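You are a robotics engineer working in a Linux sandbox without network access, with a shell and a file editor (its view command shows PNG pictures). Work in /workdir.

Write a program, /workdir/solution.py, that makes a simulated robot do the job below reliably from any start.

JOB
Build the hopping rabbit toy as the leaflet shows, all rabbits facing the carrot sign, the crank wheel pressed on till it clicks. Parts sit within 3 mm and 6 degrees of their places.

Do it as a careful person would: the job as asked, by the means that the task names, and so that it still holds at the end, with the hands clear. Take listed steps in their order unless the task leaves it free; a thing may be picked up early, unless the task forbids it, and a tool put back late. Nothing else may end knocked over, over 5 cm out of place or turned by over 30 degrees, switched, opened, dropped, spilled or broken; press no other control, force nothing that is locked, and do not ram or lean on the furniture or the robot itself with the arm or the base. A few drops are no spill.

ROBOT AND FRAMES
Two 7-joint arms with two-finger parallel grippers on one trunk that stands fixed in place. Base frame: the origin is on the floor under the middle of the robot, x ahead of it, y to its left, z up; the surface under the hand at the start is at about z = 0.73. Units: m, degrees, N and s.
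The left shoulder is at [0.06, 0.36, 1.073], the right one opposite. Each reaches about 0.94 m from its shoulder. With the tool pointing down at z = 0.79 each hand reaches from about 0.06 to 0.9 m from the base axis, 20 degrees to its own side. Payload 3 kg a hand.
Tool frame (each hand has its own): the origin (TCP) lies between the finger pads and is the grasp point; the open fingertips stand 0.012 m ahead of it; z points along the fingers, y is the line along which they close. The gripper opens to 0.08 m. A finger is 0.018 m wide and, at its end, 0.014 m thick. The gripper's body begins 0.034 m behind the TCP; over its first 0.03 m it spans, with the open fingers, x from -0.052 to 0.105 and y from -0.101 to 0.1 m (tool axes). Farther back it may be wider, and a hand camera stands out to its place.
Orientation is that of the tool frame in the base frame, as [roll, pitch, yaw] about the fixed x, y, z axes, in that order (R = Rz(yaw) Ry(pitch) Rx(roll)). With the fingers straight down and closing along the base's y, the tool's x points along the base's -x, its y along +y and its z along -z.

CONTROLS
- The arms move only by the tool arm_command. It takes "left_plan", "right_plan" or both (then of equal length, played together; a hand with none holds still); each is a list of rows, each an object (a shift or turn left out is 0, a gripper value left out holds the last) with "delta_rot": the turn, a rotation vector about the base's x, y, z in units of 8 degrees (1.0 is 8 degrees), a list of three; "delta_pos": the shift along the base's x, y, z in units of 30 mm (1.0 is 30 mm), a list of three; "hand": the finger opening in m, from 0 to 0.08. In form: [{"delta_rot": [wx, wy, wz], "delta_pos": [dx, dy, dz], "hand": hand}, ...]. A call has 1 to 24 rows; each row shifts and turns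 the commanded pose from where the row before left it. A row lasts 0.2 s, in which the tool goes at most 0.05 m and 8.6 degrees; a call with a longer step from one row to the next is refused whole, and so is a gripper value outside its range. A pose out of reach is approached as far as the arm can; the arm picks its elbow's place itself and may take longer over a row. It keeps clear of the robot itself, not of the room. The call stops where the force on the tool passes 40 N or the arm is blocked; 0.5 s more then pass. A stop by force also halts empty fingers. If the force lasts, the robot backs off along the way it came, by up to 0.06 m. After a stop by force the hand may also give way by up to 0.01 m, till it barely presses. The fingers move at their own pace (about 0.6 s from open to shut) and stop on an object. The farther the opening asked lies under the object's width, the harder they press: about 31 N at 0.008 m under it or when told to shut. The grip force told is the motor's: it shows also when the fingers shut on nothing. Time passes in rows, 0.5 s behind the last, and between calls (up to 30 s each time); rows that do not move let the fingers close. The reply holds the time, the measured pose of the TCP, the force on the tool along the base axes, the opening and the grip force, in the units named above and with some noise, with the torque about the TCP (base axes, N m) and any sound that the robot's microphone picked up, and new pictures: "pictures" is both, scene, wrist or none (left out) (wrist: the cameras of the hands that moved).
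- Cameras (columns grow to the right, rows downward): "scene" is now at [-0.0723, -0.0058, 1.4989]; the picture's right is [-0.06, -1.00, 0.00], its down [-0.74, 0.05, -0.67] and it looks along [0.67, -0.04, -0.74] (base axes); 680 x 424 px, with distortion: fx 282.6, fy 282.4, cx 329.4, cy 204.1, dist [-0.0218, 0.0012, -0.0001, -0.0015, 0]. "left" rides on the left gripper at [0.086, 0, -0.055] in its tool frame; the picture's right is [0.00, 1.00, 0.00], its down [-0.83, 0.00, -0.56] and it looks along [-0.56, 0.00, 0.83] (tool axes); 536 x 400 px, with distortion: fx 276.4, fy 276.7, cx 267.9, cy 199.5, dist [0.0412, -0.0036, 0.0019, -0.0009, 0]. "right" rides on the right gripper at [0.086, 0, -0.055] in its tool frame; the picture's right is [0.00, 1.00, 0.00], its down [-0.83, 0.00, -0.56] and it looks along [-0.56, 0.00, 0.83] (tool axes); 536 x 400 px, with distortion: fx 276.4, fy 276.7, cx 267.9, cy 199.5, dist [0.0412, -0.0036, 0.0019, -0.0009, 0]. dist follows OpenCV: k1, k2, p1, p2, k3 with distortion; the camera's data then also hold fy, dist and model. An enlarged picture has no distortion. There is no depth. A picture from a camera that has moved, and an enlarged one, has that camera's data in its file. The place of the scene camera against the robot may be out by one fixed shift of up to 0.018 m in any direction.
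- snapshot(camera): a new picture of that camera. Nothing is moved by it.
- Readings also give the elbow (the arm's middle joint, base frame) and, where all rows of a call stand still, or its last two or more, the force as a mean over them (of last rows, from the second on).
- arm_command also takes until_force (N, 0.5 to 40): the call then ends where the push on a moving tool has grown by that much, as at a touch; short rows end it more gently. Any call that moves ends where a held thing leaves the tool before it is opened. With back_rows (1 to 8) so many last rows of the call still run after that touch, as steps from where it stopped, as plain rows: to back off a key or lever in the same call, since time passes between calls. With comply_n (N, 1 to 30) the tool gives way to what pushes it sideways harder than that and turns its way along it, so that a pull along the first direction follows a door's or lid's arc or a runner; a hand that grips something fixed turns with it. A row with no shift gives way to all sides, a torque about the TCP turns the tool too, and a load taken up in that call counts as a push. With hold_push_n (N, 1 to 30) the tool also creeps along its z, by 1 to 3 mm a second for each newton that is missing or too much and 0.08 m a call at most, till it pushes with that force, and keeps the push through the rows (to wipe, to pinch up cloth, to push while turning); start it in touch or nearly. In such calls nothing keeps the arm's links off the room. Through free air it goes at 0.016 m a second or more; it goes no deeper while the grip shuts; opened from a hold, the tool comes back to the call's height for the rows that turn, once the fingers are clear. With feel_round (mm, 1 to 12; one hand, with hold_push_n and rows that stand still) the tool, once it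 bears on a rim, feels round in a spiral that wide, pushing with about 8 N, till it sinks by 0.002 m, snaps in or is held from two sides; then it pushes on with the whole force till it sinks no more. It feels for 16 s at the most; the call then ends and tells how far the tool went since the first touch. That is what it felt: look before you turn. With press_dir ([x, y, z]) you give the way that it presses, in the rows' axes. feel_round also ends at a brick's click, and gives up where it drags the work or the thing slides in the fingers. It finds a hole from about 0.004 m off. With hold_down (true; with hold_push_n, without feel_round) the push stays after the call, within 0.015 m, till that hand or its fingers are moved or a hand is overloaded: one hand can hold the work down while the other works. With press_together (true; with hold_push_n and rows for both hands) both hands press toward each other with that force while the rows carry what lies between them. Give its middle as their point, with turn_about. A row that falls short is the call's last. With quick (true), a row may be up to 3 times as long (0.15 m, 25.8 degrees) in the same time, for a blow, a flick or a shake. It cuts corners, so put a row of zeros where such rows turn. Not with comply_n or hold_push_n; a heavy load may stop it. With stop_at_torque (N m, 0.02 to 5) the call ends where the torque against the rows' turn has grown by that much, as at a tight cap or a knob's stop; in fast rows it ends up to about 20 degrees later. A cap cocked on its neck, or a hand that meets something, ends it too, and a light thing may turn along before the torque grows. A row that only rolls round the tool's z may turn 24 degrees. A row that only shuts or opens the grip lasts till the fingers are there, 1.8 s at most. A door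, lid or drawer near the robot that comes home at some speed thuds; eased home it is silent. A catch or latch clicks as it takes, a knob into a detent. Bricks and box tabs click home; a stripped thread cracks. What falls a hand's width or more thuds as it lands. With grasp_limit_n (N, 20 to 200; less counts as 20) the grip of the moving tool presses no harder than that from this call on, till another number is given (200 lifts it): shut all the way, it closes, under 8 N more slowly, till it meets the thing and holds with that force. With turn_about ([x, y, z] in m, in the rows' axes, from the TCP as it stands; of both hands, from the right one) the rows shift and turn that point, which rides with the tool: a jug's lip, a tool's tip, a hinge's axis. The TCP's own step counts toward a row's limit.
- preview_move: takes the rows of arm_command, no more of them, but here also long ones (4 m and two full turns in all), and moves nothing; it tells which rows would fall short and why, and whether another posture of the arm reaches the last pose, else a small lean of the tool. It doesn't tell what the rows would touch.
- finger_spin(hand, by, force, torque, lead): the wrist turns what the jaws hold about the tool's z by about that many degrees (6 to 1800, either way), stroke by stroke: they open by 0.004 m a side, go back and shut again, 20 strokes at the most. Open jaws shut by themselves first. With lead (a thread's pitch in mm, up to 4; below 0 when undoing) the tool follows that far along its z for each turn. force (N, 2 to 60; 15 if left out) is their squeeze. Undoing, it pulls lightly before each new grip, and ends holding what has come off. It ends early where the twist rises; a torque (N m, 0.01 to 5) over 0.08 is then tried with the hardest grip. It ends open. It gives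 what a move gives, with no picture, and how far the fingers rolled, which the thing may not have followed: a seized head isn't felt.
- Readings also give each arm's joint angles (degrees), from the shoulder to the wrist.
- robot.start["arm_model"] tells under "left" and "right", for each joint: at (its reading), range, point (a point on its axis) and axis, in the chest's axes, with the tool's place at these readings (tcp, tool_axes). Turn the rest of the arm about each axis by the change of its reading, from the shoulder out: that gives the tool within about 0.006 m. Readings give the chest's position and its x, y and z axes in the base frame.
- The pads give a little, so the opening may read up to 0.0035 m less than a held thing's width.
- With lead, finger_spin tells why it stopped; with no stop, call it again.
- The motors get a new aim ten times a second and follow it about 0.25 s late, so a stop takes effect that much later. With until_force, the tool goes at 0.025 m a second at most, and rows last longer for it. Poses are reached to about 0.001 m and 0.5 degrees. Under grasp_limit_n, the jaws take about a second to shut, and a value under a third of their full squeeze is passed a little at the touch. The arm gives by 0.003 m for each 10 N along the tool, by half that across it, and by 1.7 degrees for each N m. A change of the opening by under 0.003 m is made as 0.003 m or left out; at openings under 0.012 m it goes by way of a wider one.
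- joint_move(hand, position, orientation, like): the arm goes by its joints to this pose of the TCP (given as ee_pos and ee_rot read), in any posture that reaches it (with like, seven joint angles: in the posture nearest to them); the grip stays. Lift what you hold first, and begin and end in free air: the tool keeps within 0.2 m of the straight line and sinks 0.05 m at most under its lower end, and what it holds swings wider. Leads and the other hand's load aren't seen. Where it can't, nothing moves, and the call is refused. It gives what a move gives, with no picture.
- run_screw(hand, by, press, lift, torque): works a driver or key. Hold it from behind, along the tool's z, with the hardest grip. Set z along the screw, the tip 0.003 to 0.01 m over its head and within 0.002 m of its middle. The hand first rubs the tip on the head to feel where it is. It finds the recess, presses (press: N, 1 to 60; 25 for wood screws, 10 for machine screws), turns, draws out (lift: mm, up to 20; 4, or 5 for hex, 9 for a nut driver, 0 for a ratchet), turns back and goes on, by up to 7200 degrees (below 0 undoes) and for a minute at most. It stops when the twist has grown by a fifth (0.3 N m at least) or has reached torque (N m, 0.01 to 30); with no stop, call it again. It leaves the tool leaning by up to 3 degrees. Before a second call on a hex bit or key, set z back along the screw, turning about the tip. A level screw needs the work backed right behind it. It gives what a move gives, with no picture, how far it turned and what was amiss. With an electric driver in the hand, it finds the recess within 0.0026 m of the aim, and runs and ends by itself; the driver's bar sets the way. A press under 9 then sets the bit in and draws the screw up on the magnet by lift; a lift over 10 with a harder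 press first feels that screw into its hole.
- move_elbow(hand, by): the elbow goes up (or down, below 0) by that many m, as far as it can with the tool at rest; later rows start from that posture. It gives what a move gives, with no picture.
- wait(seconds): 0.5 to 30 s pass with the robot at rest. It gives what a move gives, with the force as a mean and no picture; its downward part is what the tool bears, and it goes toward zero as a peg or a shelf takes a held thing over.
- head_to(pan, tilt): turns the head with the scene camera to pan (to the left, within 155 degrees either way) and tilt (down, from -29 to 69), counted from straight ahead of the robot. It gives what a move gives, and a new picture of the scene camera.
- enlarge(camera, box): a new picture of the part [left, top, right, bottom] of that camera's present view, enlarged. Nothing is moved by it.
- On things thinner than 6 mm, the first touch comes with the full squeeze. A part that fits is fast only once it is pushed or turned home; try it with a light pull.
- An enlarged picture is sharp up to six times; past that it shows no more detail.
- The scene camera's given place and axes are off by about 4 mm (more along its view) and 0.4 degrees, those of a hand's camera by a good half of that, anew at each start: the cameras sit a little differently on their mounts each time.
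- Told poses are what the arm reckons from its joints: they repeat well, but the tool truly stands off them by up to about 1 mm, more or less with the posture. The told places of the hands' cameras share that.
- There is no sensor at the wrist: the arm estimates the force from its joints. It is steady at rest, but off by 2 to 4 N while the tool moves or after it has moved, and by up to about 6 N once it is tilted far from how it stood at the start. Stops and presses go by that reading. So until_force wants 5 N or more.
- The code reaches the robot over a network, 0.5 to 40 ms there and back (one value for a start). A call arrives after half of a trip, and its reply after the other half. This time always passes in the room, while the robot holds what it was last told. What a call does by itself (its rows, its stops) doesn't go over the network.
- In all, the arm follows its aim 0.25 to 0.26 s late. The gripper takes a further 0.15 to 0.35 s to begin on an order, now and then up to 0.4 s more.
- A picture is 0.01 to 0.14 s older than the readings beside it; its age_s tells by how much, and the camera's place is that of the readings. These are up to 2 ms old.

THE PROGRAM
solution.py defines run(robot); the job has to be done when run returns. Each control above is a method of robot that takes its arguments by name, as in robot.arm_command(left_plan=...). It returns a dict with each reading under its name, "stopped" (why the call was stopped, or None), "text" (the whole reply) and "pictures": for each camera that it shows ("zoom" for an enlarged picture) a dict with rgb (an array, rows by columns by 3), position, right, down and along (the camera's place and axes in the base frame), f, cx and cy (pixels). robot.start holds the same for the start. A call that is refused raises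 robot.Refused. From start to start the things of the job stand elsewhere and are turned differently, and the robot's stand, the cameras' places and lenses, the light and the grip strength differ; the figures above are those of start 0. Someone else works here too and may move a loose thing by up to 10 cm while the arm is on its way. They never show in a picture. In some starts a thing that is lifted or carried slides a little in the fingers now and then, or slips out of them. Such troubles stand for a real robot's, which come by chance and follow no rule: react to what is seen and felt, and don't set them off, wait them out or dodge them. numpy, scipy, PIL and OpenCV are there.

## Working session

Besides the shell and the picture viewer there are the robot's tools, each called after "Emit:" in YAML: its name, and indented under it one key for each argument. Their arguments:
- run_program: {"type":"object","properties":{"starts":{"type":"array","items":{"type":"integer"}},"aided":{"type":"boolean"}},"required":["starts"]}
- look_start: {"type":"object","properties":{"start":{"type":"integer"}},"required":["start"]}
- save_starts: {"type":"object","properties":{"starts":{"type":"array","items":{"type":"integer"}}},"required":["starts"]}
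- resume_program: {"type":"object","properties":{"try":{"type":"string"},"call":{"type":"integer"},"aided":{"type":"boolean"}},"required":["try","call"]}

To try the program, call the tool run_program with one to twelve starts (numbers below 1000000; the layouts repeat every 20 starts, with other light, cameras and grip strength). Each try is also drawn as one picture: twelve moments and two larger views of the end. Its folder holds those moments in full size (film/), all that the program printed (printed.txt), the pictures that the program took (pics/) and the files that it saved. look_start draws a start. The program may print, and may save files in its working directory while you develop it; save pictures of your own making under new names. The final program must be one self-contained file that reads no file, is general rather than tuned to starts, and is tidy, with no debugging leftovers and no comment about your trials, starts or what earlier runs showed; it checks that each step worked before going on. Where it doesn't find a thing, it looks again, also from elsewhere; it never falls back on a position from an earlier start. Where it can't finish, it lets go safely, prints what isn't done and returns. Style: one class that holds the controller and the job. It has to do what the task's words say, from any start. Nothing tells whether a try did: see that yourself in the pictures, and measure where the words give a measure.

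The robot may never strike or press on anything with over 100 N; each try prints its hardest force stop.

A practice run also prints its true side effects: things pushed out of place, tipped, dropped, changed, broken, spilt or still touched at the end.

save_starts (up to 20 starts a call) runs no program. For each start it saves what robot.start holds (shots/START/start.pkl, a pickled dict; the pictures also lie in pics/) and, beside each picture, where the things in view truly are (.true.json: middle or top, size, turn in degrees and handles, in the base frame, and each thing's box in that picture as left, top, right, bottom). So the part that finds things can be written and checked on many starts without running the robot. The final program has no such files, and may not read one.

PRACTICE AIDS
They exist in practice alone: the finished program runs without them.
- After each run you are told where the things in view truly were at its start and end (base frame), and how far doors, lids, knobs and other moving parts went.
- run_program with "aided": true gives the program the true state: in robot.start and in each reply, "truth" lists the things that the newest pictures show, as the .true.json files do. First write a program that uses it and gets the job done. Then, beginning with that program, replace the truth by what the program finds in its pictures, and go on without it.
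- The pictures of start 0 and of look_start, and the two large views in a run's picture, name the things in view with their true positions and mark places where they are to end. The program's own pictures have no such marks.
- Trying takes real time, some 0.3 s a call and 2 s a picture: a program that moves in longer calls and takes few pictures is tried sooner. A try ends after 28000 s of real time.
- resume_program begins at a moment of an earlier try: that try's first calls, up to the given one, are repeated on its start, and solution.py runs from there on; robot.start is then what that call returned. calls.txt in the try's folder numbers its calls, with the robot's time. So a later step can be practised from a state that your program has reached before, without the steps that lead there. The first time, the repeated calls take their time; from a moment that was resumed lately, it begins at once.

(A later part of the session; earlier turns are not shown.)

```bash
cd /workdir && cat src/40_job.py
```

```text
# ---------------------------------------------------------------- controller and job

class Setback(Exception):
    """A step did not work."""


class ToyBuilder:
    SIDES = ("left", "right")
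    FAST, SLOW, CREEP = 45.0, 10.0, 2.0
    MAT_HEIGHT = 750.0
    ON_MAT = (4, 4, 2, 0.3, 0.3, 1.5)
    SEARCH = (0, 0, 0.3, -0.3, 0.6, -0.6, 0, 0.9, -0.9, 0.3, -0.3, 1.2, -1.2)
    IN_FINGERS = (2, 0.3, 2, 0.7, 2, 0.7)

    def __init__(self, robot):
        self.robot = robot
        self.now = robot.start
        self.mount = {side: inverse(self.tool(side)) @ told_camera(robot.start["pictures"][side]) for side in self.SIDES}
        self.shoulder = {side: 1000 * np.add(robot.start["chest position"], robot.start["arm_model"][side]["point"][0])
                         for side in self.SIDES}
        self.goal = {side: self.tool(side) for side in self.SIDES}
        self.head = None
        self.mat = None
        self.at = {}
        self.built = ["plinth"]
        self.held = {}

    # ------------------------------------------------------------ readings and moves

    def tool(self, side):
        pose = shift(*np.multiply(self.now[side + "_ee_pos"], 1000))
        pose[:3, :3] = Rotation.from_euler("xyz", self.now[side + "_ee_rot"], degrees=True).as_matrix()
        return pose

    def gap(self, side):
        return 1000 * self.now[side + "_finger_gap"]

    def origin(self, side):
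        """The pose that the next rows count from: the last goal, unless the tool is far from it."""
        lag = offset(self.tool(side), self.goal[side])
        return self.goal[side] @ step(lag * (1.0 if np.abs(lag).max() > 1.0 else 0.3))

    def rows(self, side, path, pace, start=None):
        rows, here = [], self.origin(side) if start is None else start
        self.goal[side] = path[-1]
        for pose in path:
            way, spin = pose[:3, 3] - here[:3, 3], rotation_vector(pose @ inverse(here))
            count = int(max(1, np.ceil(np.linalg.norm(way) / pace), np.ceil(np.linalg.norm(spin) / 8)))
            rows += [{"delta_pos": list(way / count / 30), "delta_rot": list(spin / count / 8)}] * count
            here = pose
        return rows

    def play(self, plans, **options):
        """Runs the rows of one hand or both; tells why they were stopped, if they were."""
        length = max(len(rows) for rows in plans.values())
        for first in range(0, length, 24):
            batch = {side + "_plan": (rows + [{}] * length)[first:min(first + 24, length)] for side, rows in plans.items()}
            self.now = self.robot.arm_command(**batch, **options)
            for side, (name, grip) in self.held.items():
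                self.at[name] = self.tool(side) @ grip
            if self.now["stopped"]:
                return self.now["stopped"]
        return None

    def move(self, side, *path, pace=FAST, opening=None, rest=2, start=None):
        rows = self.rows(side, path, pace, start) + [{}] * rest
        if opening is not None:
            rows[0] = {**rows[0], "hand": opening / 1000}
        stopped = self.play({side: rows})
        if stopped:
            raise Setback(f"the {side} arm was stopped: {stopped}")

    def nudge(self, side, way, pace=CREEP):
        """Shifts the commanded pose by just this much, wherever the tool has got to."""
        self.move(side, shift(*way) @ self.goal[side], pace=pace, rest=1, start=self.goal[side])

    def set_opening(self, side, opening):
        self.play({side: [{"hand": opening / 1000}, {}]})

    def rise_needed(self, side, start, goal):
        """How far the straight way between two poses must be lifted to clear everything."""
        points = [HAND_UNDERSIDE, cube((0, 0, 5), np.array([9, self.gap(side) / 2 + 15, 6]))]
        name, grip = self.held.get(side, (None, None))
        if name:
            points.append(carry(grip, PARTS[name].shape.corners))
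        spin = rotation_vector(goal @ inverse(start))
        swept = np.vstack([carry(shift(*(start + share * (goal - start))[:3, 3]) @ turn(*share * spin)
                                 @ shift(*-start[:3, 3]) @ start, np.vstack(points)) for share in np.linspace(0, 1, 40)])
        rise = self.mat[2, 3] + 25 - swept[:, 2].min()
        for other, pose in self.at.items():
            corners = carry(pose, PARTS[other].shape.corners)
            over = ((swept > corners.min(0) - 20) & (swept < corners.max(0) + 20))[:, :2].all(1)
            if other != name and over.any():
                rise = max(rise, corners[:, 2].max() + 12 - swept[over, 2].min())
        return max(rise, 0.0)

    def way_to(self, side, goal):
        """Up, across and down."""
        here = self.tool(side)
        height = max(here[2, 3], goal[2, 3])
        start, end = raised(here, height - here[2, 3]), raised(goal, height - goal[2, 3])
        stops = [start, end]
        if np.linalg.norm(offset(end, start)[3:]) > 135:
            stops.insert(1, shift(*(start + end)[:3, 3] / 2) @ aimed(0))
        rise = max(self.rise_needed(side, *leg) for leg in zip(stops, stops[1:]))
        stops = [raised(pose, rise) for pose in stops]
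        return [stops[0], *stops, stops[-1], goal]

    def travel(self, side, goal, opening=None):
        self.move(side, *self.way_to(side, goal), opening=opening)

    def parking(self, side):
        return shift(420, np.sign(self.shoulder[side][1]) * 480, 1050) @ aimed(0)

    def park(self, side):
        if np.linalg.norm(offset(self.tool(side), self.parking(side))) > 10:
            self.move(side, *self.way_to(side, self.parking(side)), rest=0)

    def spare_reach(self, side, pose):
        axis = pose[:3, 2]
        arm = pose[:3, 3] - 207 * axis - self.shoulder[side]
        return 719 - np.hypot(np.linalg.norm(np.cross(arm, axis)) - 88, arm @ axis)

    # ------------------------------------------------------------ looking

    def look(self, side, *close_ups):
        """The hand camera's picture, and an enlarged one around each set of points."""
        tool = self.tool(side)
        camera, scene = tool @ self.mount[side], [(fingers(self.gap(side)), tool)]
        views = [as_view(self.robot.snapshot(camera=side)["pictures"][side], camera, scene)]
        for points in close_ups:
            box = box_around(views[0], points)
            if box:
                views.append(as_view(self.robot.enlarge(camera=side, box=box)["pictures"]["zoom"], camera, scene))
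        return views

    def look_from_head(self, points, margin=8):
        """An enlarged picture of the head's camera around these points."""
        box = box_around(self.head, points, margin, 1 / 6)
        reply = self.robot.enlarge(camera="scene", box=box) if box else self.robot.snapshot(camera="scene")
        return as_view(reply["pictures"]["zoom" if box else "scene"], self.head.camera, self.hands())

    def register_head(self, thing, pose, view, spread, others, spans):
        """Corrects the head camera's place so that it sees the thing where the hands have found it."""
        found = fit(thing, pose, [view], spread, others, spans)
        if found.match > 0.6:
            self.head = self.head._replace(camera=pose @ inverse(found.pose) @ view.camera)
        return view._replace(camera=self.head.camera)

    def hands(self):
        return [(thing, self.tool(side)) for side in self.SIDES for thing in (HAND, fingers(self.gap(side)))]

    def around(self, *names):
        """Everything but these parts."""
        return [(HOLDERS, self.mat)] + [(PARTS[name].shape, pose) for name, pose in self.at.items() if name not in names]

    def measure(self, names, views, spread, spans, frame=None):
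        """Fits the parts as one rigid thing; the spread is meant in the frame's axes."""
        others = self.around(*names)
        frame = self.at[names[0]] if frame is None else frame
        thing = joined(*[(PARTS[name].shape, inverse(frame) @ self.at[name]) for name in names])
        found = fit(thing, frame, views, spread, others, spans)
        if found.match < 0.5:
            raise Setback(f"the {names[0]} is not where it should be")
        for name in names:
            self.at[name] = found.pose @ inverse(frame) @ self.at[name]
        return found

    def measure_toy(self, names, views, spread=ON_MAT, spans=(3, 1.2, 0.5)):
        """Fits these parts of the toy; its other parts go along with them."""
        before = self.at[names[0]]
        self.measure(names, views, spread, spans)
        for name in set(self.built) - set(names):
            self.at[name] = self.at[names[0]] @ inverse(before) @ self.at[name]

    def measure_held(self, side, views):
        name, tool = self.held[side][0], self.tool(side)
        self.measure([name], views, self.IN_FINGERS, (2.5, 1, 0.4), tool)
        self.held[side] = name, inverse(tool) @ self.at[name]

    def calibrate(self, side):
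        """Finds where the camera sits on the hand from its view of the open fingers."""
        tool, pads = self.tool(side), pad_edges(self.gap(side))
        halves = [carry(tool, pads.corners[pads.corners[:, 1] * sign > 0]) for sign in (1, -1)]
        views = [view._replace(scene=()) for view in self.look(side, *halves)]
        guesses = search(pads, [raised(tool, height) for height in (-4, -2, 0, 2, 4)], views[0], 8)
        black = np.array([(9, sign * (self.gap(side) / 2 + 7.5), z) for sign in (1, -1) for z in (-2, 2, 6)])
        fits = [fit(pads, guess, views, (3, 3, 3, 0.25, 0.25, 0.25), spans=(1.5, 0.6, 0.25), prior=tool)
                for guess in guesses]
        found = max(fits, key=lambda each: each.match - colour_at(views[0], carry(each.pose, black)).mean() / 200)
        if found.match > 0.6:
            self.mount[side] = inverse(found.pose) @ views[0].camera
        return found

    def survey(self):
        """Finds the mat, first from the head, then from both hands."""
        picture = self.robot.start["pictures"]["scene"]
        view = as_view(picture, told_camera(picture), self.hands())
        self.mat = levelled(fit(KIT, find_mat(view, self.MAT_HEIGHT)[0], [view], (20, 20, 1, 0.3, 0.3, 3), spans=(25, 12, 6)).pose)
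        self.head = view._replace(camera=inverse(self.mat) @ view.camera)
        goals = {side: self.mat @ shift(-60, sign * 200, 230) @ aimed(0) for side, sign in zip(self.SIDES, (1, -1))}
        self.play({side: [{"hand": 0.08}] + self.rows(side, [goal], self.FAST) + [{}] * 3 for side, goal in goals.items()})
        for side in self.SIDES:
            self.calibrate(side)
            views = self.look(side)
            guess = search(KIT, [self.mat @ turn(z=yaw) for yaw in (-2, 0, 2)], views[0], 60, count=1)[0]
            self.mat = levelled(fit(KIT, guess, views, (5, 5, 5, 0.3, 0.3, 2), [(HOLDERS, guess)], (8, 4, 2, 1)).pose)
        self.head = self.head._replace(camera=self.mat @ self.head.camera)
        self.register_head(KIT, self.mat, self.head, (25, 25, 25, 0.4, 0.4, 1), [(HOLDERS, self.mat)], (16, 10, 6, 6))
        self.at = {name: self.mat @ shift(*part.home) for name, part in PARTS.items()}

    # ------------------------------------------------------------ handling parts

    def seat(self, name):
        part = PARTS[name]
        return self.at[part.parent] @ shift(*np.subtract(part.seat, PARTS[part.parent].seat))

    def choose_grip(self, name, grips, goal):
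        """The hand, and the tool's pose on the part, that reach both places with the least lean."""
        choices = []
        for order, grip in enumerate(grips):
            for lean in range(grip.leans[0], grip.leans[1] + 1, 5):
                hold = shift(*grip.point) @ shift(z=lean / 10) @ aimed(grip.yaw, lean) @ shift(z=-GROOVE)
                spare = min(self.spare_reach(grip.side, raised(pose, height) @ hold)
                            for pose in (self.at[name], goal) for height in (0, PARTS[name].depth + 25))
                choices.append((max(12 - spare, 0), lean + 6 * order, grip.side, hold))
        short, _, side, hold = min(choices, key=lambda choice: choice[:2])
        return side, hold, short

    def pick(self, name, side, hold):
        part = PARTS[name]
        self.park(self.SIDES[side == "left"])
        self.travel(side, raised(levelled(self.at[name]) @ hold, 45), opening=min(part.width + 22, 80))
        views = self.look(side, carry(self.at[name], part.shape.corners))
        guesses = [self.at[name]] + search(part.shape, [self.at[name]], views[-1], 15, self.around(name))
        self.at[name] = max((fit(part.shape, guess, views, self.ON_MAT, self.around(name), (3, 1.2)) for guess in guesses),
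                            key=lambda found: found.match).pose
        self.measure([name], views, self.ON_MAT, (2, 0.8))
        grasp = levelled(self.at[name]) @ hold
        self.move(side, raised(grasp, 35), grasp, pace=self.SLOW)
        self.measure([name], self.look(side, carry(self.at[name], part.shape.corners)), (1, 1, 1, 0.3, 0.3, 1), (2, 0.8))
        grasp = levelled(self.at[name]) @ hold
        if np.abs(offset(grasp, self.tool(side))[:3]).max() > 1.0:
            self.move(side, grasp)
        tool = self.tool(side)
        self.set_opening(side, 0)
        if not part.width - 5 < self.gap(side) < part.width + 2:
            raise Setback(f"the fingers did not close on the {name}")
        self.held[side] = name, inverse(hold)
        self.move(side, raised(tool, 28), pace=self.SLOW / 2, rest=0)

    def holding_at(self, side, pose):
        """The tool's pose that brings the held part to this pose."""
        return pose @ inverse(self.held[side][1])

    def aim(self, side, name, seat_name):
        """Measures the toy and the held part in the same pictures."""
        part = PARTS[seat_name]
        views = self.look(side, cube(raised(self.seat(seat_name), part.depth + 10)[:3, 3], 30))
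        self.measure_held(side, views)
        top = [other for other in self.built if other.endswith(("deck", "guide"))]
        self.measure_toy(top or self.built, views)

    def line_up(self, side, pose, point, within):
        """Brings a point of the held part right over its place in this pose; bobbing keeps the joints from sticking."""
        name, point = self.held[side][0], np.array(point, float)
        for bob in (1.5, -1.5) * 5:
            miss = (carry(pose, point) - carry(self.at[name], point)) * [1, 1, 0]
            if (np.abs(miss @ pose[:3, :2]) < within).all():
                return
            self.nudge(side, 0.55 * miss + [0, 0, bob])

    def peck(self, side, pose, point, within, depth):
        """From over its place, lowers a point of the held part to this depth under the pose; backs off if it is held up."""
        name, point = self.held[side][0], np.array(point, float)
        self.move(side, self.holding_at(side, raised(pose, 2)), pace=self.CREEP)
        self.line_up(side, pose, point, within)
        way = (carry(self.at[name], point) - carry(pose, point))[2] + depth
        self.nudge(side, (0, 0, -way))
        self.measure_held(side, self.look(side))
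        if (carry(pose, point) - carry(self.at[name], point))[2] > depth / 2:
            return True
        self.nudge(side, (0, 0, way))
        return False

    def insert(self, side, name, seat_name):
        part = PARTS[seat_name]
        self.travel(side, self.holding_at(side, raised(self.seat(seat_name), part.depth + 15)))
        self.aim(side, name, seat_name)
        self.move(side, self.holding_at(side, raised(self.seat(seat_name), part.depth + 4)), pace=self.SLOW / 2)
        for aside in self.SEARCH:
            self.aim(side, name, seat_name)
            seat = self.seat(seat_name) @ (shift(x=aside) if part.shape is CARROT else shift(y=aside))
            if self.peck(side, raised(seat, part.depth), (0, 0, 0), part.within, 4):
                break
        else:
            raise Setback(f"the {name} does not go in")
        self.nudge(side, (0, 0, seat[2, 3] + 3 - self.at[name][2, 3]), pace=self.SLOW / 2)
        self.nudge(side, (0, 0, seat[2, 3] + (0.5 if part.shape is RABBIT else -1.5) - self.at[name][2, 3]))

    def squeeze_hands(self, way):
        """Moves both hands by this much toward each other along the shaft."""
        along = self.at["cam shaft"][:3, 1]
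        self.play({side: [{"delta_pos": list(sign * way * along / 4 / 30)}] * 4 + [{}]
                   for side, sign in zip(self.SIDES, (-1, 1))})

    def push_on(self, side):
        return 1.0 * np.dot(self.now[side + "_force"], self.at["cam shaft"][:3, 1])

    def brace_shaft(self):
        """Sets the left fingers astride the shaft, behind the middle cam."""
        def fork(back):
            return levelled(self.at["cam shaft"]) @ shift(0, CAM_Y[1] + 7.5 + back, -1) @ aimed(-90, 20) @ shift(9, 0, -10)

        self.travel("left", raised(fork(8), 45), opening=15)
        self.measure_toy(self.built, self.look("left"))
        self.move("left", raised(fork(8), 35), fork(6), fork(0.5), pace=self.SLOW)

    def fit_crank(self, side, name):
        self.travel(side, self.holding_at(side, self.seat(name) @ shift(y=-55)))
        self.brace_shaft()
        idle = self.push_on("left")
        for across, up in ((0, 0.2), (0, 1.3), (0, -1), (1.2, 0.2), (-1.2, 0.2)):
            self.measure_held(side, self.look(side, carry(self.at[name], CRANK.corners)))
            self.move(side, self.holding_at(side, self.seat(name) @ shift(y=-21)), pace=self.SLOW / 2)
            views = self.look(side, cube(carry(self.seat(name), np.array([0, 0, 0])), 22))
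            self.measure(["right wall"], views, (2, 2, 2, 1, 0.1, 0.3), (4, 2, 0.8, 0.4))
            self.at["cam shaft"][2, 3] = self.at["right wall"][2, 3] + PARTS["cam shaft"].seat[2] - PARTS["right wall"].seat[2]
            self.measure(["cam shaft"], views, (1, 2, 0.01, 0.01, 0.3, 0.2), (3, 1.2, 0.5))
            self.move(side, *[self.holding_at(side, self.seat(name) @ shift(across, -back, up)) for back in (17, 5)], pace=self.CREEP)
            if self.push_on("left") - idle < 3:
                break
            self.move(side, self.holding_at(side, self.seat(name) @ shift(y=-55)), pace=self.SLOW / 2)
        else:
            raise Setback(f"the {name} does not go on")
        self.move(side, self.holding_at(side, self.seat(name) @ shift(z=up)), pace=self.CREEP)
        del self.held[side]
        self.set_opening(side, 60)

        def presser(back):
            return levelled(self.seat(name)) @ shift(0, -17 - back, 0) @ aimed(-90, -15) @ shift(-9, 0, -10)

        self.move(side, self.tool(side), raised(presser(14), 10), pace=self.SLOW)
        self.set_opening(side, 0)
        self.move(side, presser(12), presser(0), pace=self.SLOW / 2)
        way, clicked = 0.0, False
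        while not clicked and way < 22 and self.push_on("left") - idle < 31:
            self.squeeze_hands(2.0)
            way += 2.0
            clicked = any(word in str(self.now.get("heard")) for word in ("snap", "click"))
        self.squeeze_hands(-way - 3)
        self.move("left", raised(self.tool("left"), 60), pace=self.SLOW)
        self.move(side, self.tool(side), raised(presser(30), 30), pace=self.SLOW, opening=60)
        self.measure([name], self.look(side, carry(self.at[name], CRANK.corners)), (1, 2, 1, 1, 3, 1), (2.5, 0.8))
        if not clicked:
            raise Setback(f"the {name} did not click")

    def tab_places(self):
        """How far the tabs of the left and the right wall stand to the left of their places, seen from the head."""
        view = self.look_from_head(carry(self.at["plinth"], np.array([(0, 130, 0), (0, -150, 0), (0, 0, 130)])))
        view = self.register_head(DECK, self.at["deck"], view, (3, 3, 3, 0.3, 0.2, 0.3), self.around("deck"), (5, 2.5, 1))
        self.measure_toy(["plinth"], [view], (3, 3, 0.1, 0.05, 0.05, 1), (5, 2.5, 1))
        places = []
        for name in ("left wall", "right wall"):
            self.at[name] = self.seat(name)
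            self.measure([name], [view], (0.2, 0.3, 0.2, 2, 0.1, 0.1), (4, 2, 1))
            places.append(carry(inverse(self.seat(name)) @ self.at[name], np.array([0, 0, 108]))[1])
        return places

    def fit_deck(self, side, name):
        """Sets the deck aslant on the left wall's tabs, then on the right wall's, then lowers it."""
        def aslant(along, y, height):
            return self.seat(name) @ shift(0, along + y, height) @ turn(x=-2) @ shift(y=-y)

        part = PARTS[name]
        self.travel(side, self.holding_at(side, aslant(0, WALL_Y, part.depth + 9)))
        self.measure_held(side, self.look(side))
        for end, y in enumerate((WALL_Y, -WALL_Y)):
            for aside in self.SEARCH:
                along = self.tab_places()[end] + aside
                if self.peck(side, aslant(along, y, part.depth), (0, y, 0), part.within, 3.4):
                    break
            else:
                raise Setback(f"the {name} does not go on")
        self.move(side, *[self.holding_at(side, raised(self.seat(name), height)) for height in (5, -1.5)], pace=self.CREEP)
        self.release(side)

    def release(self, side):
        name, _ = self.held.pop(side)
        self.set_opening(side, min(PARTS[name].width + 16, 80))
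        self.move(side, raised(self.tool(side), 40), pace=self.SLOW)
        self.measure([name], self.look(side, carry(self.at[name], PARTS[name].shape.corners)), (1, 1, 1.5, 1, 1, 1), (2.5, 0.8))

    def mount_part(self, name):
        part = PARTS[name]
        side, hold, short = self.choose_grip(name, part.grips[:1] if part.shape is WALL else part.grips, self.seat(name))
        if short > 4 and part.shape is WALL:
            side, hold, _ = self.choose_grip(name, part.grips[:1], self.seat("left wall"))
            self.pick(name, side, hold)
            self.insert(side, name, "left wall")
            self.release(side)
            side, hold, _ = self.choose_grip(name, part.grips[1:], self.seat(name))
        self.pick(name, side, hold)
        if part.shape is CRANK:
            self.fit_crank(side, name)
        elif part.shape is DECK:
            self.fit_deck(side, name)
        else:
            self.insert(side, name, name)
            self.release(side)
        self.built.append(name)

    def build(self):
        self.survey()
        for name in PARTS:
            if name not in self.built:
                self.mount_part(name)
        for side in self.SIDES:
            self.park(side)


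def run(robot):
    ToyBuilder(robot).build()
```

```bash
cd /workdir && cat dev/hook.py dev/smoke.py dev/vis.py dev/vv.py dev/lg dev/anom.py dev/cat.py
```

```text
# ================================================================ DEV HOOKS
import pickle, os, json, glob, time, traceback
np.set_printoptions(precision=2, suppress=True, linewidth=200)
LOG = open('log.txt', 'w')
def log(*a):
    print(*a, file=LOG, flush=True)
class Counting:
    def __init__(s, r): s.r = r; s.n = 0; s.start = r.start; s.Refused = r.Refused; s.truth = r.start.get('truth'); s.clock = 0
    def __getattr__(s, k):
        f = getattr(s.r, k)
        def g(**kw):
            s.n += 1; r = f(**kw)
            if r.get('truth'): s.truth = r['truth']
            s.clock = r.get('clock', s.clock)
            extra = [l for l in r['text'].split('\n') if l.strip() and l.split(':')[0] not in r and 'picture' not in l and 'truth' not in l]
            if r.get('stopped') or extra or r.get('heard') or 'heard' in r['text']: log('   !! call', s.n, k, r.get('stopped'), r.get('heard'), [e[:160] for e in extra])
            return r
        return g
def draw_items(view, items, others):
    im = np.clip(view.image[..., ::-1], 0, 255).astype('u1').copy()
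    for t, p in items:
        pts, n = edge_points(t, p, view, others)
        if not len(pts): continue
        q, _ = project(view, carry(p, pts)); pl, st = edges_near(view, q, n, 3); ok = ((abs(pl) < 1.2) & (st > 0)).any(1)
        for a, o in zip(q, ok): cv2.circle(im, (int(a[0] * 16), int(a[1] * 16)), 14, (255, 255, 0) if o else (255, 0, 255), -1, cv2.LINE_AA, 4)
    return im[::-1, ::-1]
class Dev(ToyBuilder):
    k = 0
    def look(s, side, *c):
        v = super().look(side, *c); s.k += 1
        if SAVE: pickle.dump(dict(views=[(x.image.astype('u1'), x.camera, x.focal, x.centre, x.dist) for x in v], tool=s.tool(side), gap=s.gap(side), side=side, at=dict(s.at), mat=s.mat, held=dict(s.held), built=list(s.built), truth=s.robot.truth), open('v%03d.pkl' % s.k, 'wb'))
        return v
    def look_from_head(s, *a, **kw):
        x = super().look_from_head(*a, **kw); s.k += 1
        if SAVE: pickle.dump(dict(views=[(x.image.astype('u1'), x.camera, x.focal, x.centre, x.dist)], tool=s.tool('left'), tools={h: s.tool(h) for h in s.SIDES}, gap=s.gap('left'), side='head', at=dict(s.at), mat=s.mat, held=dict(s.held), built=list(s.built), truth=s.robot.truth), open('v%03d.pkl' % s.k, 'wb'))
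        return x
    def register_head(s, *a):
        c = s.head.camera; r = super().register_head(*a); log('  head', offset(s.head.camera, c)); return r
    def tab_places(s):
        r = super().tab_places(); log('  tabs', np.array(r)); return r
    def peck(s, *a):
        r = super().peck(*a); log(' PECK', s.held[a[0]][0], r); return r
    def squeeze_hands(s, w):
        super().squeeze_hands(w); log('  squeeze', w, s.now['left_force'], s.now['right_force'])
    def true_miss(s, name):
        c = PARTS[name].shape.corners; mid = carry(s.at[name], (c.min(0) + c.max(0)) / 2)
        d = [mid - np.array(t['centre']) * 1000 for t in s.robot.truth or [] if name.split()[-1] in t['name'].split() and 'centre' in t]
        return min(d, key=np.linalg.norm).round(1) if d else None
    def measure(s, names, views, spread, spans, frame=None, **kw):
        others = s.around(*names); before = s.at[names[0]]; F = None
        try:
            F = super().measure(names, views, spread, spans, frame, **kw); return F
        finally:
            log('  v%03d c%d' % (s.k, s.robot.n), names[0], '+%d' % (len(names) - 1), 'HELD' if frame is not None else '', 'moved', offset(s.at[names[0]], before), 'match', F and (round(float(F.match), 2), F.samples), 'true', s.true_miss(names[0]))
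            if SAVE:
                th = joined(*[(PARTS[n].shape, s.at[n]) for n in names])
                ims = [np.pad(i, ((0, max(0, 400 - i.shape[0])), (0, max(0, 536 - i.shape[1])), (0, 0)))[:400, :536] if i.shape[1] < 600 else i[::-1, ::-1] for i in (draw_items(v, [(th, np.eye(4))], others) for v in views)]
                cv2.imwrite('m%03d_%s.jpg' % (s.k, names[0].replace(' ', '_')), np.hstack(ims))
    def calibrate(s, side):
        m = s.mount[side]; F = super().calibrate(side); log('calib', side, offset(s.mount[side], m), round(F.match, 2)); return F
    def move(s, side, *path, **kw):
        try: return super().move(side, *path, **kw)
        finally:
            t = s.tool(side); rel = ''
            if side in s.held:
                n, g = s.held[side]; rel = 'seat %s' % offset(t @ g, s.seat(n))
            log('  move c%d t%.0f' % (s.robot.n, s.robot.clock), side[0], 'err', (t - path[-1])[:3, 3].round(1), 'F', s.now[side + '_force'], 'gap %.1f' % s.gap(side), rel)
    def choose_grip(s, name, *a):
        r = super().choose_grip(name, *a); log(' grip', name, r[0], 'lean %.0f' % np.degrees(np.arccos(-r[1][2, 2])), *r[2:]); return r
    def mount_part(s, name):
        log('== %s call %d t %.0f' % (name, s.robot.n, s.robot.clock))
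        pickle.dump({k: tuple(v._replace(scene=())) if k == 'head' else v for k, v in s.__dict__.items() if k not in ('robot', 'now', 'survey')}, open('state_%d.pkl' % s.robot.n, 'wb'))
        if name == STOP: raise SystemError('stop')
        super().mount_part(name)
        log('== seated', name, offset(s.at[name], s.seat(name)))
def run(robot):
    r = Counting(robot)
    if RESUME:
        d = Dev.__new__(Dev); d.__dict__.update(pickle.load(open(RESUME, 'rb'))); d.robot = r; d.now = robot.wait(seconds=0.5); d.survey = lambda: None; d.head = View(*d.head); d.goal = {h: d.tool(h) for h in d.SIDES}
        r.n = int(RESUME.split('_')[-1][:-4]) + 1
    else: d = Dev(r)
    try: MAIN(d)
    except Exception as e:
        log(traceback.format_exc()); print('ENDED', repr(e))
    print('built', len(d.built), 'calls', r.n, 'clock', r.clock)
SAVE, STOP, RESUME, MAIN = True, None, None, lambda d: d.build()
# smoke test: runs solution.py against a stub robot (no physics, stale pictures); catches python errors only
import pickle,sys,os,numpy as np,copy
from scipy.spatial.transform import Rotation as R
os.makedirs('/tmp/smoke',exist_ok=True); os.chdir('/tmp/smoke')
G={'__name__':'sol'}; exec(compile(open('/workdir/solution.py').read(),'solution.py','exec'),G)
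class Robot:
    class Refused(Exception): pass
    def __init__(s,n):
        s.start=pickle.load(open('/workdir/shots/%d/start.pkl'%n,'rb')); s.now={k:copy.copy(v) for k,v in s.start.items()}; s.now.update(stopped=None,text='',heard='snap'); s.now.pop('truth',0); s.t=0
    def arm_command(s,left_plan=(),right_plan=(),**o):
        assert 0<max(len(left_plan),len(right_plan))<=24
        s.now=dict(s.now); s.now['clock']+=0.2*max(len(left_plan),len(right_plan))+.5
        for h,plan in (('left',left_plan),('right',right_plan)):
            for r in plan:
                p=np.array(r.get('delta_pos',[0,0,0]))*.03; w=np.array(r.get('delta_rot',[0,0,0]))*8
                assert np.linalg.norm(p)<=.05 and np.linalg.norm(w)<=8.6
                s.now[h+'_ee_pos']=list(np.add(s.now[h+'_ee_pos'],p)); s.now[h+'_ee_rot']=list((R.from_rotvec(w,degrees=True)*R.from_euler('xyz',s.now[h+'_ee_rot'],degrees=True)).as_euler('xyz',degrees=True))
                if 'hand' in r:
                    assert 0<=r['hand']<=.08
                    f=sys._getframe(); w=0
                    while f:
                        if f.f_code.co_name=='pick': w=G['PARTS'][f.f_locals['name']].width/1000
                        f=f.f_back
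                    s.now[h+'_finger_gap']=max(r['hand'],w)
        return s.now
    def wait(s,**k): return s.now
    def snapshot(s,camera): return dict(text='',pictures={camera:s.start['pictures'][camera]})
    def head_to(s,**k): return dict(s.now,pictures={'scene':s.start['pictures']['scene']})
    def enlarge(s,camera,box): return dict(text='',pictures={'zoom':s.start['pictures'][camera]})
real=G['fit']; calls=[0]
def fit(thing,guess,views,*a,**k):
    calls[0]+=1; f=real(thing,guess,views,*a,**k)
    return f if calls[0]==1 else G['Fit'](guess,0.95,200)
G['fit']=fit; rs=G['search']
G['search']=lambda thing,guesses,*a,**k:(rs(thing,guesses,*a,**k),[guesses[len(guesses)//2]])[1]
G['RESUME']=None
G['run'](Robot(int(sys.argv[1]) if len(sys.argv)>1 else 0))
if os.path.exists('log.txt'): os.system('grep -A25 Traceback log.txt | tail -8')
import pickle,glob,os,sys,time
for f in sorted(glob.glob('/workdir/src/[123]*.py')): exec(open(f).read())
def load(f): return pickle.load(open(f+'.pkl','rb'))
def mkview(P,mount=np.eye(4),scene=()):
    C=np.eye(4); C[:3,:3]=Rotation.from_matrix(np.stack([P['right'],P['down'],P['along']],1)).as_matrix(); C[:3,3]=P['position']*1000
    return View(P['rgb'].astype('f4'),C@mount,np.array([P['f'],P.get('fy',P['f'])]),np.array([P['cx'],P['cy']])-0.5,P.get('dist',np.zeros(5)),list(scene))
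def draw(view,items,scale=2,gain=1.0):
    im=cv2.resize(np.clip(view.image[...,::-1]*gain,0,255).astype('u1'),None,fx=scale,fy=scale,interpolation=cv2.INTER_CUBIC)
    for k,(t,p) in enumerate(items):
        pts,n=edge_points(t,p,view,[it for j,it in enumerate(items) if j!=k])
        if not len(pts): continue
        q,_=project(view,carry(p,pts)); pl,st=edges_near(view,q,n,3); ok=((abs(pl)<1.2)&(st>0)).any(1)
        for a,o in zip((q+0.5)*scale-0.5,ok): cv2.circle(im,(int(a[0]*16),int(a[1]*16)),20,(255,255,0) if o else (255,0,255),-1,cv2.LINE_AA,4)
    return im[::-1,::-1]
def sheet(ims,cols,out):
    h=max(i.shape[0] for i in ims); w=max(i.shape[1] for i in ims)
    ims=[np.pad(i,((0,h-i.shape[0]),(0,w-i.shape[1]),(0,0))) for i in ims]
    while len(ims)%cols: ims.append(ims[0]*0)
    cv2.imwrite(out,np.vstack([np.hstack(ims[i:i+cols]) for i in range(0,len(ims),cols)]))
np.set_printoptions(precision=2,suppress=True,linewidth=160)
def loadv(f,fing=True):
    d=load(f); sc=[(fingers(d['gap']),d['tool'])] if fing else []
    d['v']=[View(im.astype('f4'),c,fo,ce,di,sc) for im,c,fo,ce,di in d['views']]; return d
# vv.py run k[:i] ... -> writes raw views as jpgs and tiles them
import sys,pickle,cv2,numpy as np
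P=[]
for a in sys.argv[3:]:
    k,_,sel=a.partition(':'); d=pickle.load(open('/workdir/runs/%s/v%03d.pkl'%(sys.argv[2],int(k)),'rb'))
    for i in (range(len(d['views'])) if not sel else map(int,sel)):
        p=cv2.resize(d['views'][i][0][::-1,::-1,::-1],(536,400)); cv2.putText(p,'v%s.%d'%(k,i),(5,15),0,0.5,(0,255,255),1); P.append(p)
cols=int(sys.argv[1])
while len(P)%cols: P.append(P[0]*0)
cv2.imwrite('/workdir/pics/t.png',np.vstack([np.hstack(P[i:i+cols]) for i in range(0,len(P),cols)]))
#!/bin/bash
grep -v '^  File\|^    \|^Traceback' /workdir/runs/$1/log.txt | sed 's/  */ /g; s/\[ /[/g; s/ \]/]/g' | cut -c1-${2:-170}
import re,sys,glob,numpy as np
for pat in sys.argv[1:]:
  for f in sorted(glob.glob('/workdir/runs/%s/log.txt'%pat)):
    n=0
    for l in open(f):
        m=re.match(r'\s+v(\d+) c(\d+) (.*?) \+(\d+) (HELD)? ?moved \[(.*?)\] match (None|\((.*?), (\d+)\))',l)
        if not m: continue
        mv=np.array(m[6].split(),float); ma=float(m[8] or 0)
        if ma<0.72 or (m[5] and (abs(mv[:3]).max()>1.6 or abs(mv[3:]).max()>1.3)):
            n+=1
            if n<6: print(f.split('/')[-2][4:],re.sub(r'\s+',' ',l)[:110])
import sys,cv2,numpy as np
# cat.py cols files... : tiles all 536x400 panes of the files into pics/t.png
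cols=int(sys.argv[1]); P=[]
for f in sys.argv[2:]:
    f,_,sel=f.partition(':'); im=cv2.imread(f); n=max(1,im.shape[1]//536)
    for i in (range(n) if not sel else [int(c) for c in sel]):
        p=cv2.resize(im[:,i*536:(i+1)*536] if im.shape[0]<=400 else im,(536,400)); cv2.putText(p,'/'.join(f.split('/')[-2:])[4:-4],(5,15),0,0.5,(0,255,255),1); P.append(p)
while len(P)%cols: P.append(P[0]*0)
cv2.imwrite('/workdir/pics/t.png',np.vstack([np.hstack(P[i:i+cols]) for i in range(0,len(P),cols)]))
```

```bash
cd /workdir && diff old/src_028/20_kit.py src/20_kit.py | grep '^<' | head -120; ls runs | tail -50 | tr '\n' ' '
```

```text
< Part = namedtuple("Part", "shape home seat parent depth within width grips")
< WALL_GRIPS = [Grip("left", (-17, 0, 79), 0, (0, 15)), Grip("right", (-17, 0, 79), 0, (0, 35))]
< GUIDE_GRIPS = [Grip(side, (0, 0, 24), 0, (0, 30)) for side in ("right", "left")]
< RABBIT_GRIPS = [Grip("left", (0, -2, 83), -90, (15, 45))]
<     "plinth": Part(PLINTH, (60, 0, 0), (0, 0, 0), None, 0, None, 100, []),
<     "right wall": Part(WALL, (70, 190, 0), (0, -WALL_Y, 7), "plinth", 11, (0.6, 0.15), 5, WALL_GRIPS),
<     "left wall": Part(WALL, (70, 245, 0), (0, WALL_Y, 7), "plinth", 11, (0.6, 0.15), 5, WALL_GRIPS),
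<     "cam shaft": Part(SHAFT, (-45, 0, 30), (0, 0, 56), "plinth", 52, (0.6, 0.6), 8,
<                       [Grip("left", (0, 39, 0), -90, (0, 0)), Grip("right", (0, -65, 0), 90, (0, 0))]),
<     "crank wheel": Part(CRANK, (70, -189.5, 22), (0, -112, 56), "cam shaft", 14, None, 43,
<                         [Grip("right", (0, -11, -4), -90, (-15, -15))]),
<     "deck": Part(DECK, (-122, 0, 10), (0, 0, 100), "plinth", 15, (0.6, 0.15), 58,
<                  [Grip("left", (0, 22, 5), -90, (0, 0)), Grip("right", (0, -22, 5), 90, (0, 0))]),
<     "left guide": Part(GUIDE, (-70, -185, 0), (0, CAM_Y[0], 96), "deck", 14, (0.4, 0.4), 22, GUIDE_GRIPS),
<     "middle guide": Part(GUIDE, (-70, -240, 0), (0, CAM_Y[1], 96), "deck", 14, (0.4, 0.4), 22, GUIDE_GRIPS),
<     "right guide": Part(GUIDE, (-70, -295, 0), (0, CAM_Y[2], 96), "deck", 14, (0.4, 0.4), 22, GUIDE_GRIPS),
<     "yellow rabbit": Part(RABBIT, (-70, 314, 0), (0, CAM_Y[2], 79.3), "right guide", 43, (0.4, 0.4), 5, RABBIT_GRIPS),
<     "pink rabbit": Part(RABBIT, (-70, 242, 0), (0, CAM_Y[1], 79.3), "middle guide", 43, (0.4, 0.4), 5, RABBIT_GRIPS),
<     "white rabbit": Part(RABBIT, (-70, 170, 0), (0, CAM_Y[0], 69), "left guide", 53, (0.4, 0.4), 5, RABBIT_GRIPS),
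<     "carrot sign": Part(CARROT, (70, -290, 0), (0, CARROT_Y, 97), "deck", 13, (0.15, 0.6), 5,
<                         [Grip("right", (0, 0, 44), 90, (30, 40))]),
< KIT = joined((MAT, np.eye(4)), *[(part.shape, shift(*part.home)) for part in PARTS.values()])
< HAND = shape(block((-22, 22), (-100, 100), (-100, -34)), block((-52, 111), (-18, 18), (-88, -50)),
<              prism(circle(50, sides=12), -280, -100))
<     """Both fingers, as far as they hide things from the hand's camera."""
013_start0 014_start0 015_start0 016_start0 017_start0 018_start0 019_start0 019_start3 020_start0 020_start3 021_start0 021_start3 022_start0 022_start3 023_start0 023_start3 024_start0 025_start1 025_start11 025_start12 025_start19 025_start2 025_start5 026_start0 027_start10 027_start13 027_start14 027_start15 027_start16 027_start4 027_start6 027_start7 027_start8 027_start9 028_start17 028_start18 028_start20 028_start21 028_start22 028_start23 028_start24 028_start26 028_start27 028_start28 028_start29 028_start30 029_start30 030_start30 031_start30 032_start17 
```

View /workdir/start0/pics/000_scene.png

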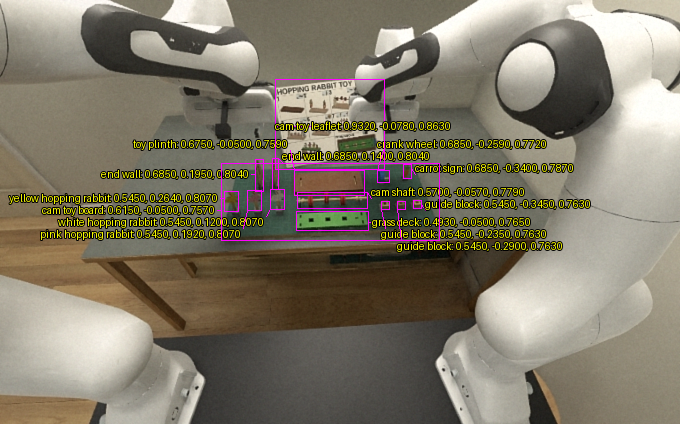

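```bash
cd /workdir && ls runs/028_start17 | head -30 | tr '\n' ' '; ls runs/028_start17/film; dev/lg 028_start17 130 | sed -n 1,70p
```

```text
calls.txt film film.png log.txt m005_right_wall.jpg m006_right_wall.jpg m007_plinth.jpg m007_right_wall.jpg m008_plinth.jpg m008_right_wall.jpg m009_right_wall.jpg m010_right_wall.jpg m011_left_wall.jpg m012_left_wall.jpg m013_left_wall.jpg m013_plinth.jpg m014_left_wall.jpg m014_plinth.jpg m015_left_wall.jpg m016_left_wall.jpg m017_cam_shaft.jpg m018_cam_shaft.jpg m019_cam_shaft.jpg m019_plinth.jpg m020_cam_shaft.jpg m020_plinth.jpg m021_cam_shaft.jpg m022_cam_shaft.jpg m023_crank_wheel.jpg m024_crank_wheel.jpg 00_0s.png
01_24s.png
02_41s.png
03_65s.png
04_90s.png
05_109s.png
06_140s.png
07_166s.png
08_208s.png
09_261s.png
10_309s.png
11_370s.png
calib left [-2.38 1.69 2.05 -0.03 0. 0.01] 0.93
calib right [1.96 0.22 -4.37 -0.02 0.03 -0.09] 0.95
 head [-3.58 0.68 12.24 0.01 0.05 -0.14]
== right wall call 9 t 2
 grip right wall left lean 0 0
 move c10 t8 r err [0. -0.1 -0.5] F [1.8, 3.2, 1.3] gap 80.0 
 move c11 t10 l err [0.1 0.1 -0.2] F [-0.1, 0.5, 0.6] gap 26.7 
 v005 c13 right wall +0 moved [-0.06 -0.01 0.03 0. 0.01 -0.] match (0.92, 204) true [-0.7 0.5 0.]
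 move c14 t13 l err [0.3 -0.2 0.1] F [0.6, 1.0, 0.2] gap 26.7 
 v006 c16 right wall +0 moved [0.23 0.14 -0.31 -0.05 0.11 0.13] match (0.95, 394) true [-0.4 0.7 -0.3]
 move c18 t16 l err [0. 0.1 -0.2] F [0.1, 0.5, -0.6] gap 4.7 seat [9.74 289.76 20.56 -0. 0. -0.02]
 move c19 t19 l err [-0.8 -0.2 0.1] F [1.1, -0.1, -0.7] gap 4.7 seat [-0.76 -0.22 26.06 -0. 0. -0.02]
 v007 c21 right wall +0 HELD moved [-0.21 0.11 -1.12 0.05 0.59 -0.16] match (0.82, 176) true [0.1 0.5 -0.7]
 v007 c21 plinth +0 moved [-0.78 -0. -0.59 -0.03 -0.02 -0.09] match (0.99, 243) true [-0.5 0.6 -0.3]
 move c22 t21 l err [-0.2 -0.5 0.7] F [1.2, 0.0, 0.7] gap 4.7 seat [-0.39 -0.27 15.63 0.18 0.11 -0.08]
 v008 c24 right wall +0 HELD moved [0.05 0.03 -0.23 0.01 0.15 0.02] match (0.9, 177) true [0.4 0.3 -0.8]
 v008 c24 plinth +0 moved [0.04 -0.18 0.26 0.06 -0.02 -0.06] match (0.99, 250) true [-0.5 0.5 0.]
 move c25 t22 l err [0.2 0.2 0.1] F [1.3, 0.3, 0.6] gap 4.7 seat [-0.18 0.37 13.05 0.13 0.28 0.]
 move c26 t23 l err [0. 0.1 -0.3] F [1.5, 0.3, -0.1] gap 4.7 seat [-0.28 0.07 14.15 0.13 0.28 0.]
 move c27 t24 l err [0.1 0.2 -0.1] F [1.2, 0.1, 1.0] gap 4.7 seat [-0.18 0.17 7.15 0.13 0.28 0.]
 v009 c28 right wall +0 HELD moved [-0.14 0.11 0.14 0.06 -0.03 -0.02] match (0.87, 77) true [0.3 0.5 -0.8]
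 PECK right wall True
 move c29 t25 l err [0.1 0.1 0.1] F [1.3, 0.1, 0.3] gap 4.7 seat [-0.32 0.18 3.19 0.18 0.25 -0.02]
 move c30 t27 l err [-0.1 0.1 1.1] F [-0.1, 0.0, 3.6] gap 4.7 seat [-0.08 0.18 -0.42 0.19 -0.05 -0.02]
 move c32 t30 l err [-0.1 -0.1 -0.3] F [0.3, -0.2, -1.1] gap 20.8 
 v010 c34 right wall +0 moved [-0.18 -0.11 0.47 -0.12 0.07 0.23] match (0.83, 205) true [-0.8 0.4 -0.]
== seated right wall [-0.26 0.06 0.04 0.06 0.02 0.21]
== left wall call 34 t 30
 grip left wall left lean 0 0
 move c35 t33 l err [-0.1 0.1 -0.5] F [0.6, 0.5, 0.2] gap 26.7 
 v011 c37 left wall +0 moved [-0.13 0.02 0.06 0.01 0.03 0.01] match (0.82, 202) true [-0.5 0.7 -0.2]
 move c38 t36 l err [0.3 0.6 0.3] F [1.5, 0.6, 1.3] gap 26.7 
 v012 c40 left wall +0 moved [0.6 -0.01 -0.39 0.01 0.08 0.16] match (0.84, 196) true [0.1 0.7 -0.6]
 move c42 t39 l err [-0.2 0.1 0.5] F [1.1, 0.7, -1.1] gap 4.7 seat [9.86 145.86 21.44 -0.13 0.04 -0.17]
 move c43 t41 l err [-0.4 0.1 0.2] F [0.9, 1.0, -0.1] gap 4.7 seat [-0.45 -0.15 26.23 -0.13 0.04 -0.17]
 v013 c45 left wall +0 HELD moved [-0.55 -0.06 0.24 -0.11 0.61 -0.02] match (0.91, 175) true [0.1 0.4 -0.5]
 v013 c45 plinth +1 moved [0.12 0.04 -0.48 -0.06 -0.09 -0.07] match (1.0, 237) true [-0.4 0.5 -0.5]
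 move c46 t43 l err [0.1 0. 0.4] F [1.1, 0.8, -0.1] gap 4.7 seat [-0.2 -0.27 15.3 -0.19 0.23 -0.12]
 v014 c48 left wall +0 HELD moved [-0.03 0.01 -0.08 0.01 0.11 -0.05] match (0.93, 177) true [0.7 0.4 -1.3]
 v014 c48 plinth +1 moved [0.12 -0.12 -0.05 -0.11 -0.14 0.01] match (1.0, 243) true [-0.3 0.4 -0.5]
 move c49 t45 l err [0.2 0.3 -0.1] F [1.0, 0.5, -0.7] gap 4.7 seat [0.33 0.43 12.92 0.03 -0.03 0.32]
 move c50 t46 l err [0.3 0.8 -0.1] F [1.0, 0.8, -1.5] gap 4.7 seat [0.24 0.48 14.42 -0.07 -0.03 0.32]
 move c51 t46 l err [0.4 -0.1 0.3] F [1.1, 0.7, -1.2] gap 4.7 seat [0.24 -0.48 13.31 0.03 -0.03 0.32]
 move c52 t47 l err [0.4 -0.1 -0.4] F [1.0, 0.8, -1.4] gap 4.7 seat [0.14 -0.42 14.12 -0.07 -0.03 0.32]
 move c53 t48 l err [0.4 0.5 0.] F [0.8, 0.4, -1.3] gap 4.7 seat [0.13 0.53 13.02 0.03 -0.03 0.32]
 move c54 t49 l err [0.6 -0.1 -0.5] F [0.6, 0.3, -1.8] gap 4.7 seat [0.24 -0.38 14.01 0.03 -0.03 0.32]
 move c55 t50 l err [0.7 -0.2 -0.1] F [0.3, 0.3, -1.2] gap 4.7 seat [0.24 -0.27 12.91 0.03 -0.03 0.32]
 move c56 t51 l err [0.3 -0.2 -0.4] F [0.4, 0.4, -1.6] gap 4.7 seat [-0.26 -0.32 14.12 -0.07 -0.03 0.32]
 move c57 t52 l err [-0.2 -0.5 0.1] F [0.1, 0.7, -1.1] gap 4.7 seat [-0.56 -0.28 13.12 0.03 -0.03 0.32]
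 move c58 t53 l err [0.5 -0. 0.1] F [-0.4, 0.7, -1.8] gap 4.7 seat [0.54 0.32 14.61 0.03 -0.03 0.32]
 move c59 t54 l err [0.2 0.4 0.1] F [-0.1, 0.7, -0.7] gap 4.7 seat [-0.07 0.52 13.12 0.03 -0.03 0.32]
 move c60 t55 l err [0.4 0.4 0.2] F [-0.8, 0.7, 0.9] gap 4.7 seat [0.11 0.4 7.12 -0.07 -0.03 0.32]
 v015 c61 left wall +0 HELD moved [-0.05 0.13 0.27 0.08 -0.2 -0.06] match (0.84, 77) true [0.5 0. -0.4]
 PECK left wall True
 move c62 t56 l err [0.2 0.4 -0.3] F [0.2, 0.6, 0.7] gap 4.7 seat [-0.16 0.53 2.49 0.02 -0.23 0.26]
 move c63 t57 l err [0.2 0.4 1.8] F [-0.7, 1.3, 5.0] gap 4.7 seat [-0.31 0.54 0.56 0.02 -0.13 0.26]
 move c65 t61 l err [-0.1 -0.3 -1.7] F [0.7, 0.4, -0.2] gap 20.8 
 v016 c67 left wall +0 moved [0.01 -0.3 0.08 0.14 0.32 0.02] match (0.85, 210) true [-0.5 0.6 -0.1]
== seated left wall [-0.3 0.24 0.64 0.16 0.19 0.28]
== cam shaft call 67 t 61
 grip cam shaft left lean 0 0
 move c68 t65 l err [0.4 -0.3 -0.1] F [-0.1, -0.4, 0.3] gap 29.8 
 v017 c69 cam shaft +0 moved [0.02 0.15 0.15 0.1 -0. -0.01] match (0.92, 229) true [0. 0.9 0.2]
 move c70 t67 l err [0. -0.1 -0.4] F [1.4, 2.5, 1.1] gap 29.8 
 v018 c71 cam shaft +0 moved [-0.06 0.16 -0.01 -0.04 0. 0.03] match (0.87, 217) true [-0. 1. 0.2]
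 move c73 t70 l err [0.2 0.4 -0.4] F [0.3, 1.4, -1.1] gap 6.5 seat [-104.22 0.7 3.33 -0.06 0.16 0.19]
 move c74 t73 l err [0.2 -0.1 0.2] F [-0.1, 1.0, -0.5] gap 6.5 seat [0.49 -0.28 67.18 0.04 -0.14 -0.11]
 v019 c76 cam shaft +0 HELD moved [-0.05 0.43 0.47 0.15 0.06 -0.15] match (0.88, 333) true [-0.4 0.6 -0.6]
 v019 c76 plinth +2 moved [0.1 0.71 0.25 -0.03 0.25 0.] match (0.93, 230) true [-0.1 1.1 -0.3]
 move c77 t75 l err [-0.3 0.2 -0.2] F [-0.2, 1.1, 0.9] gap 6.5 seat [-0.4 0.02 55.61 0.22 -0.33 -0.26]
```

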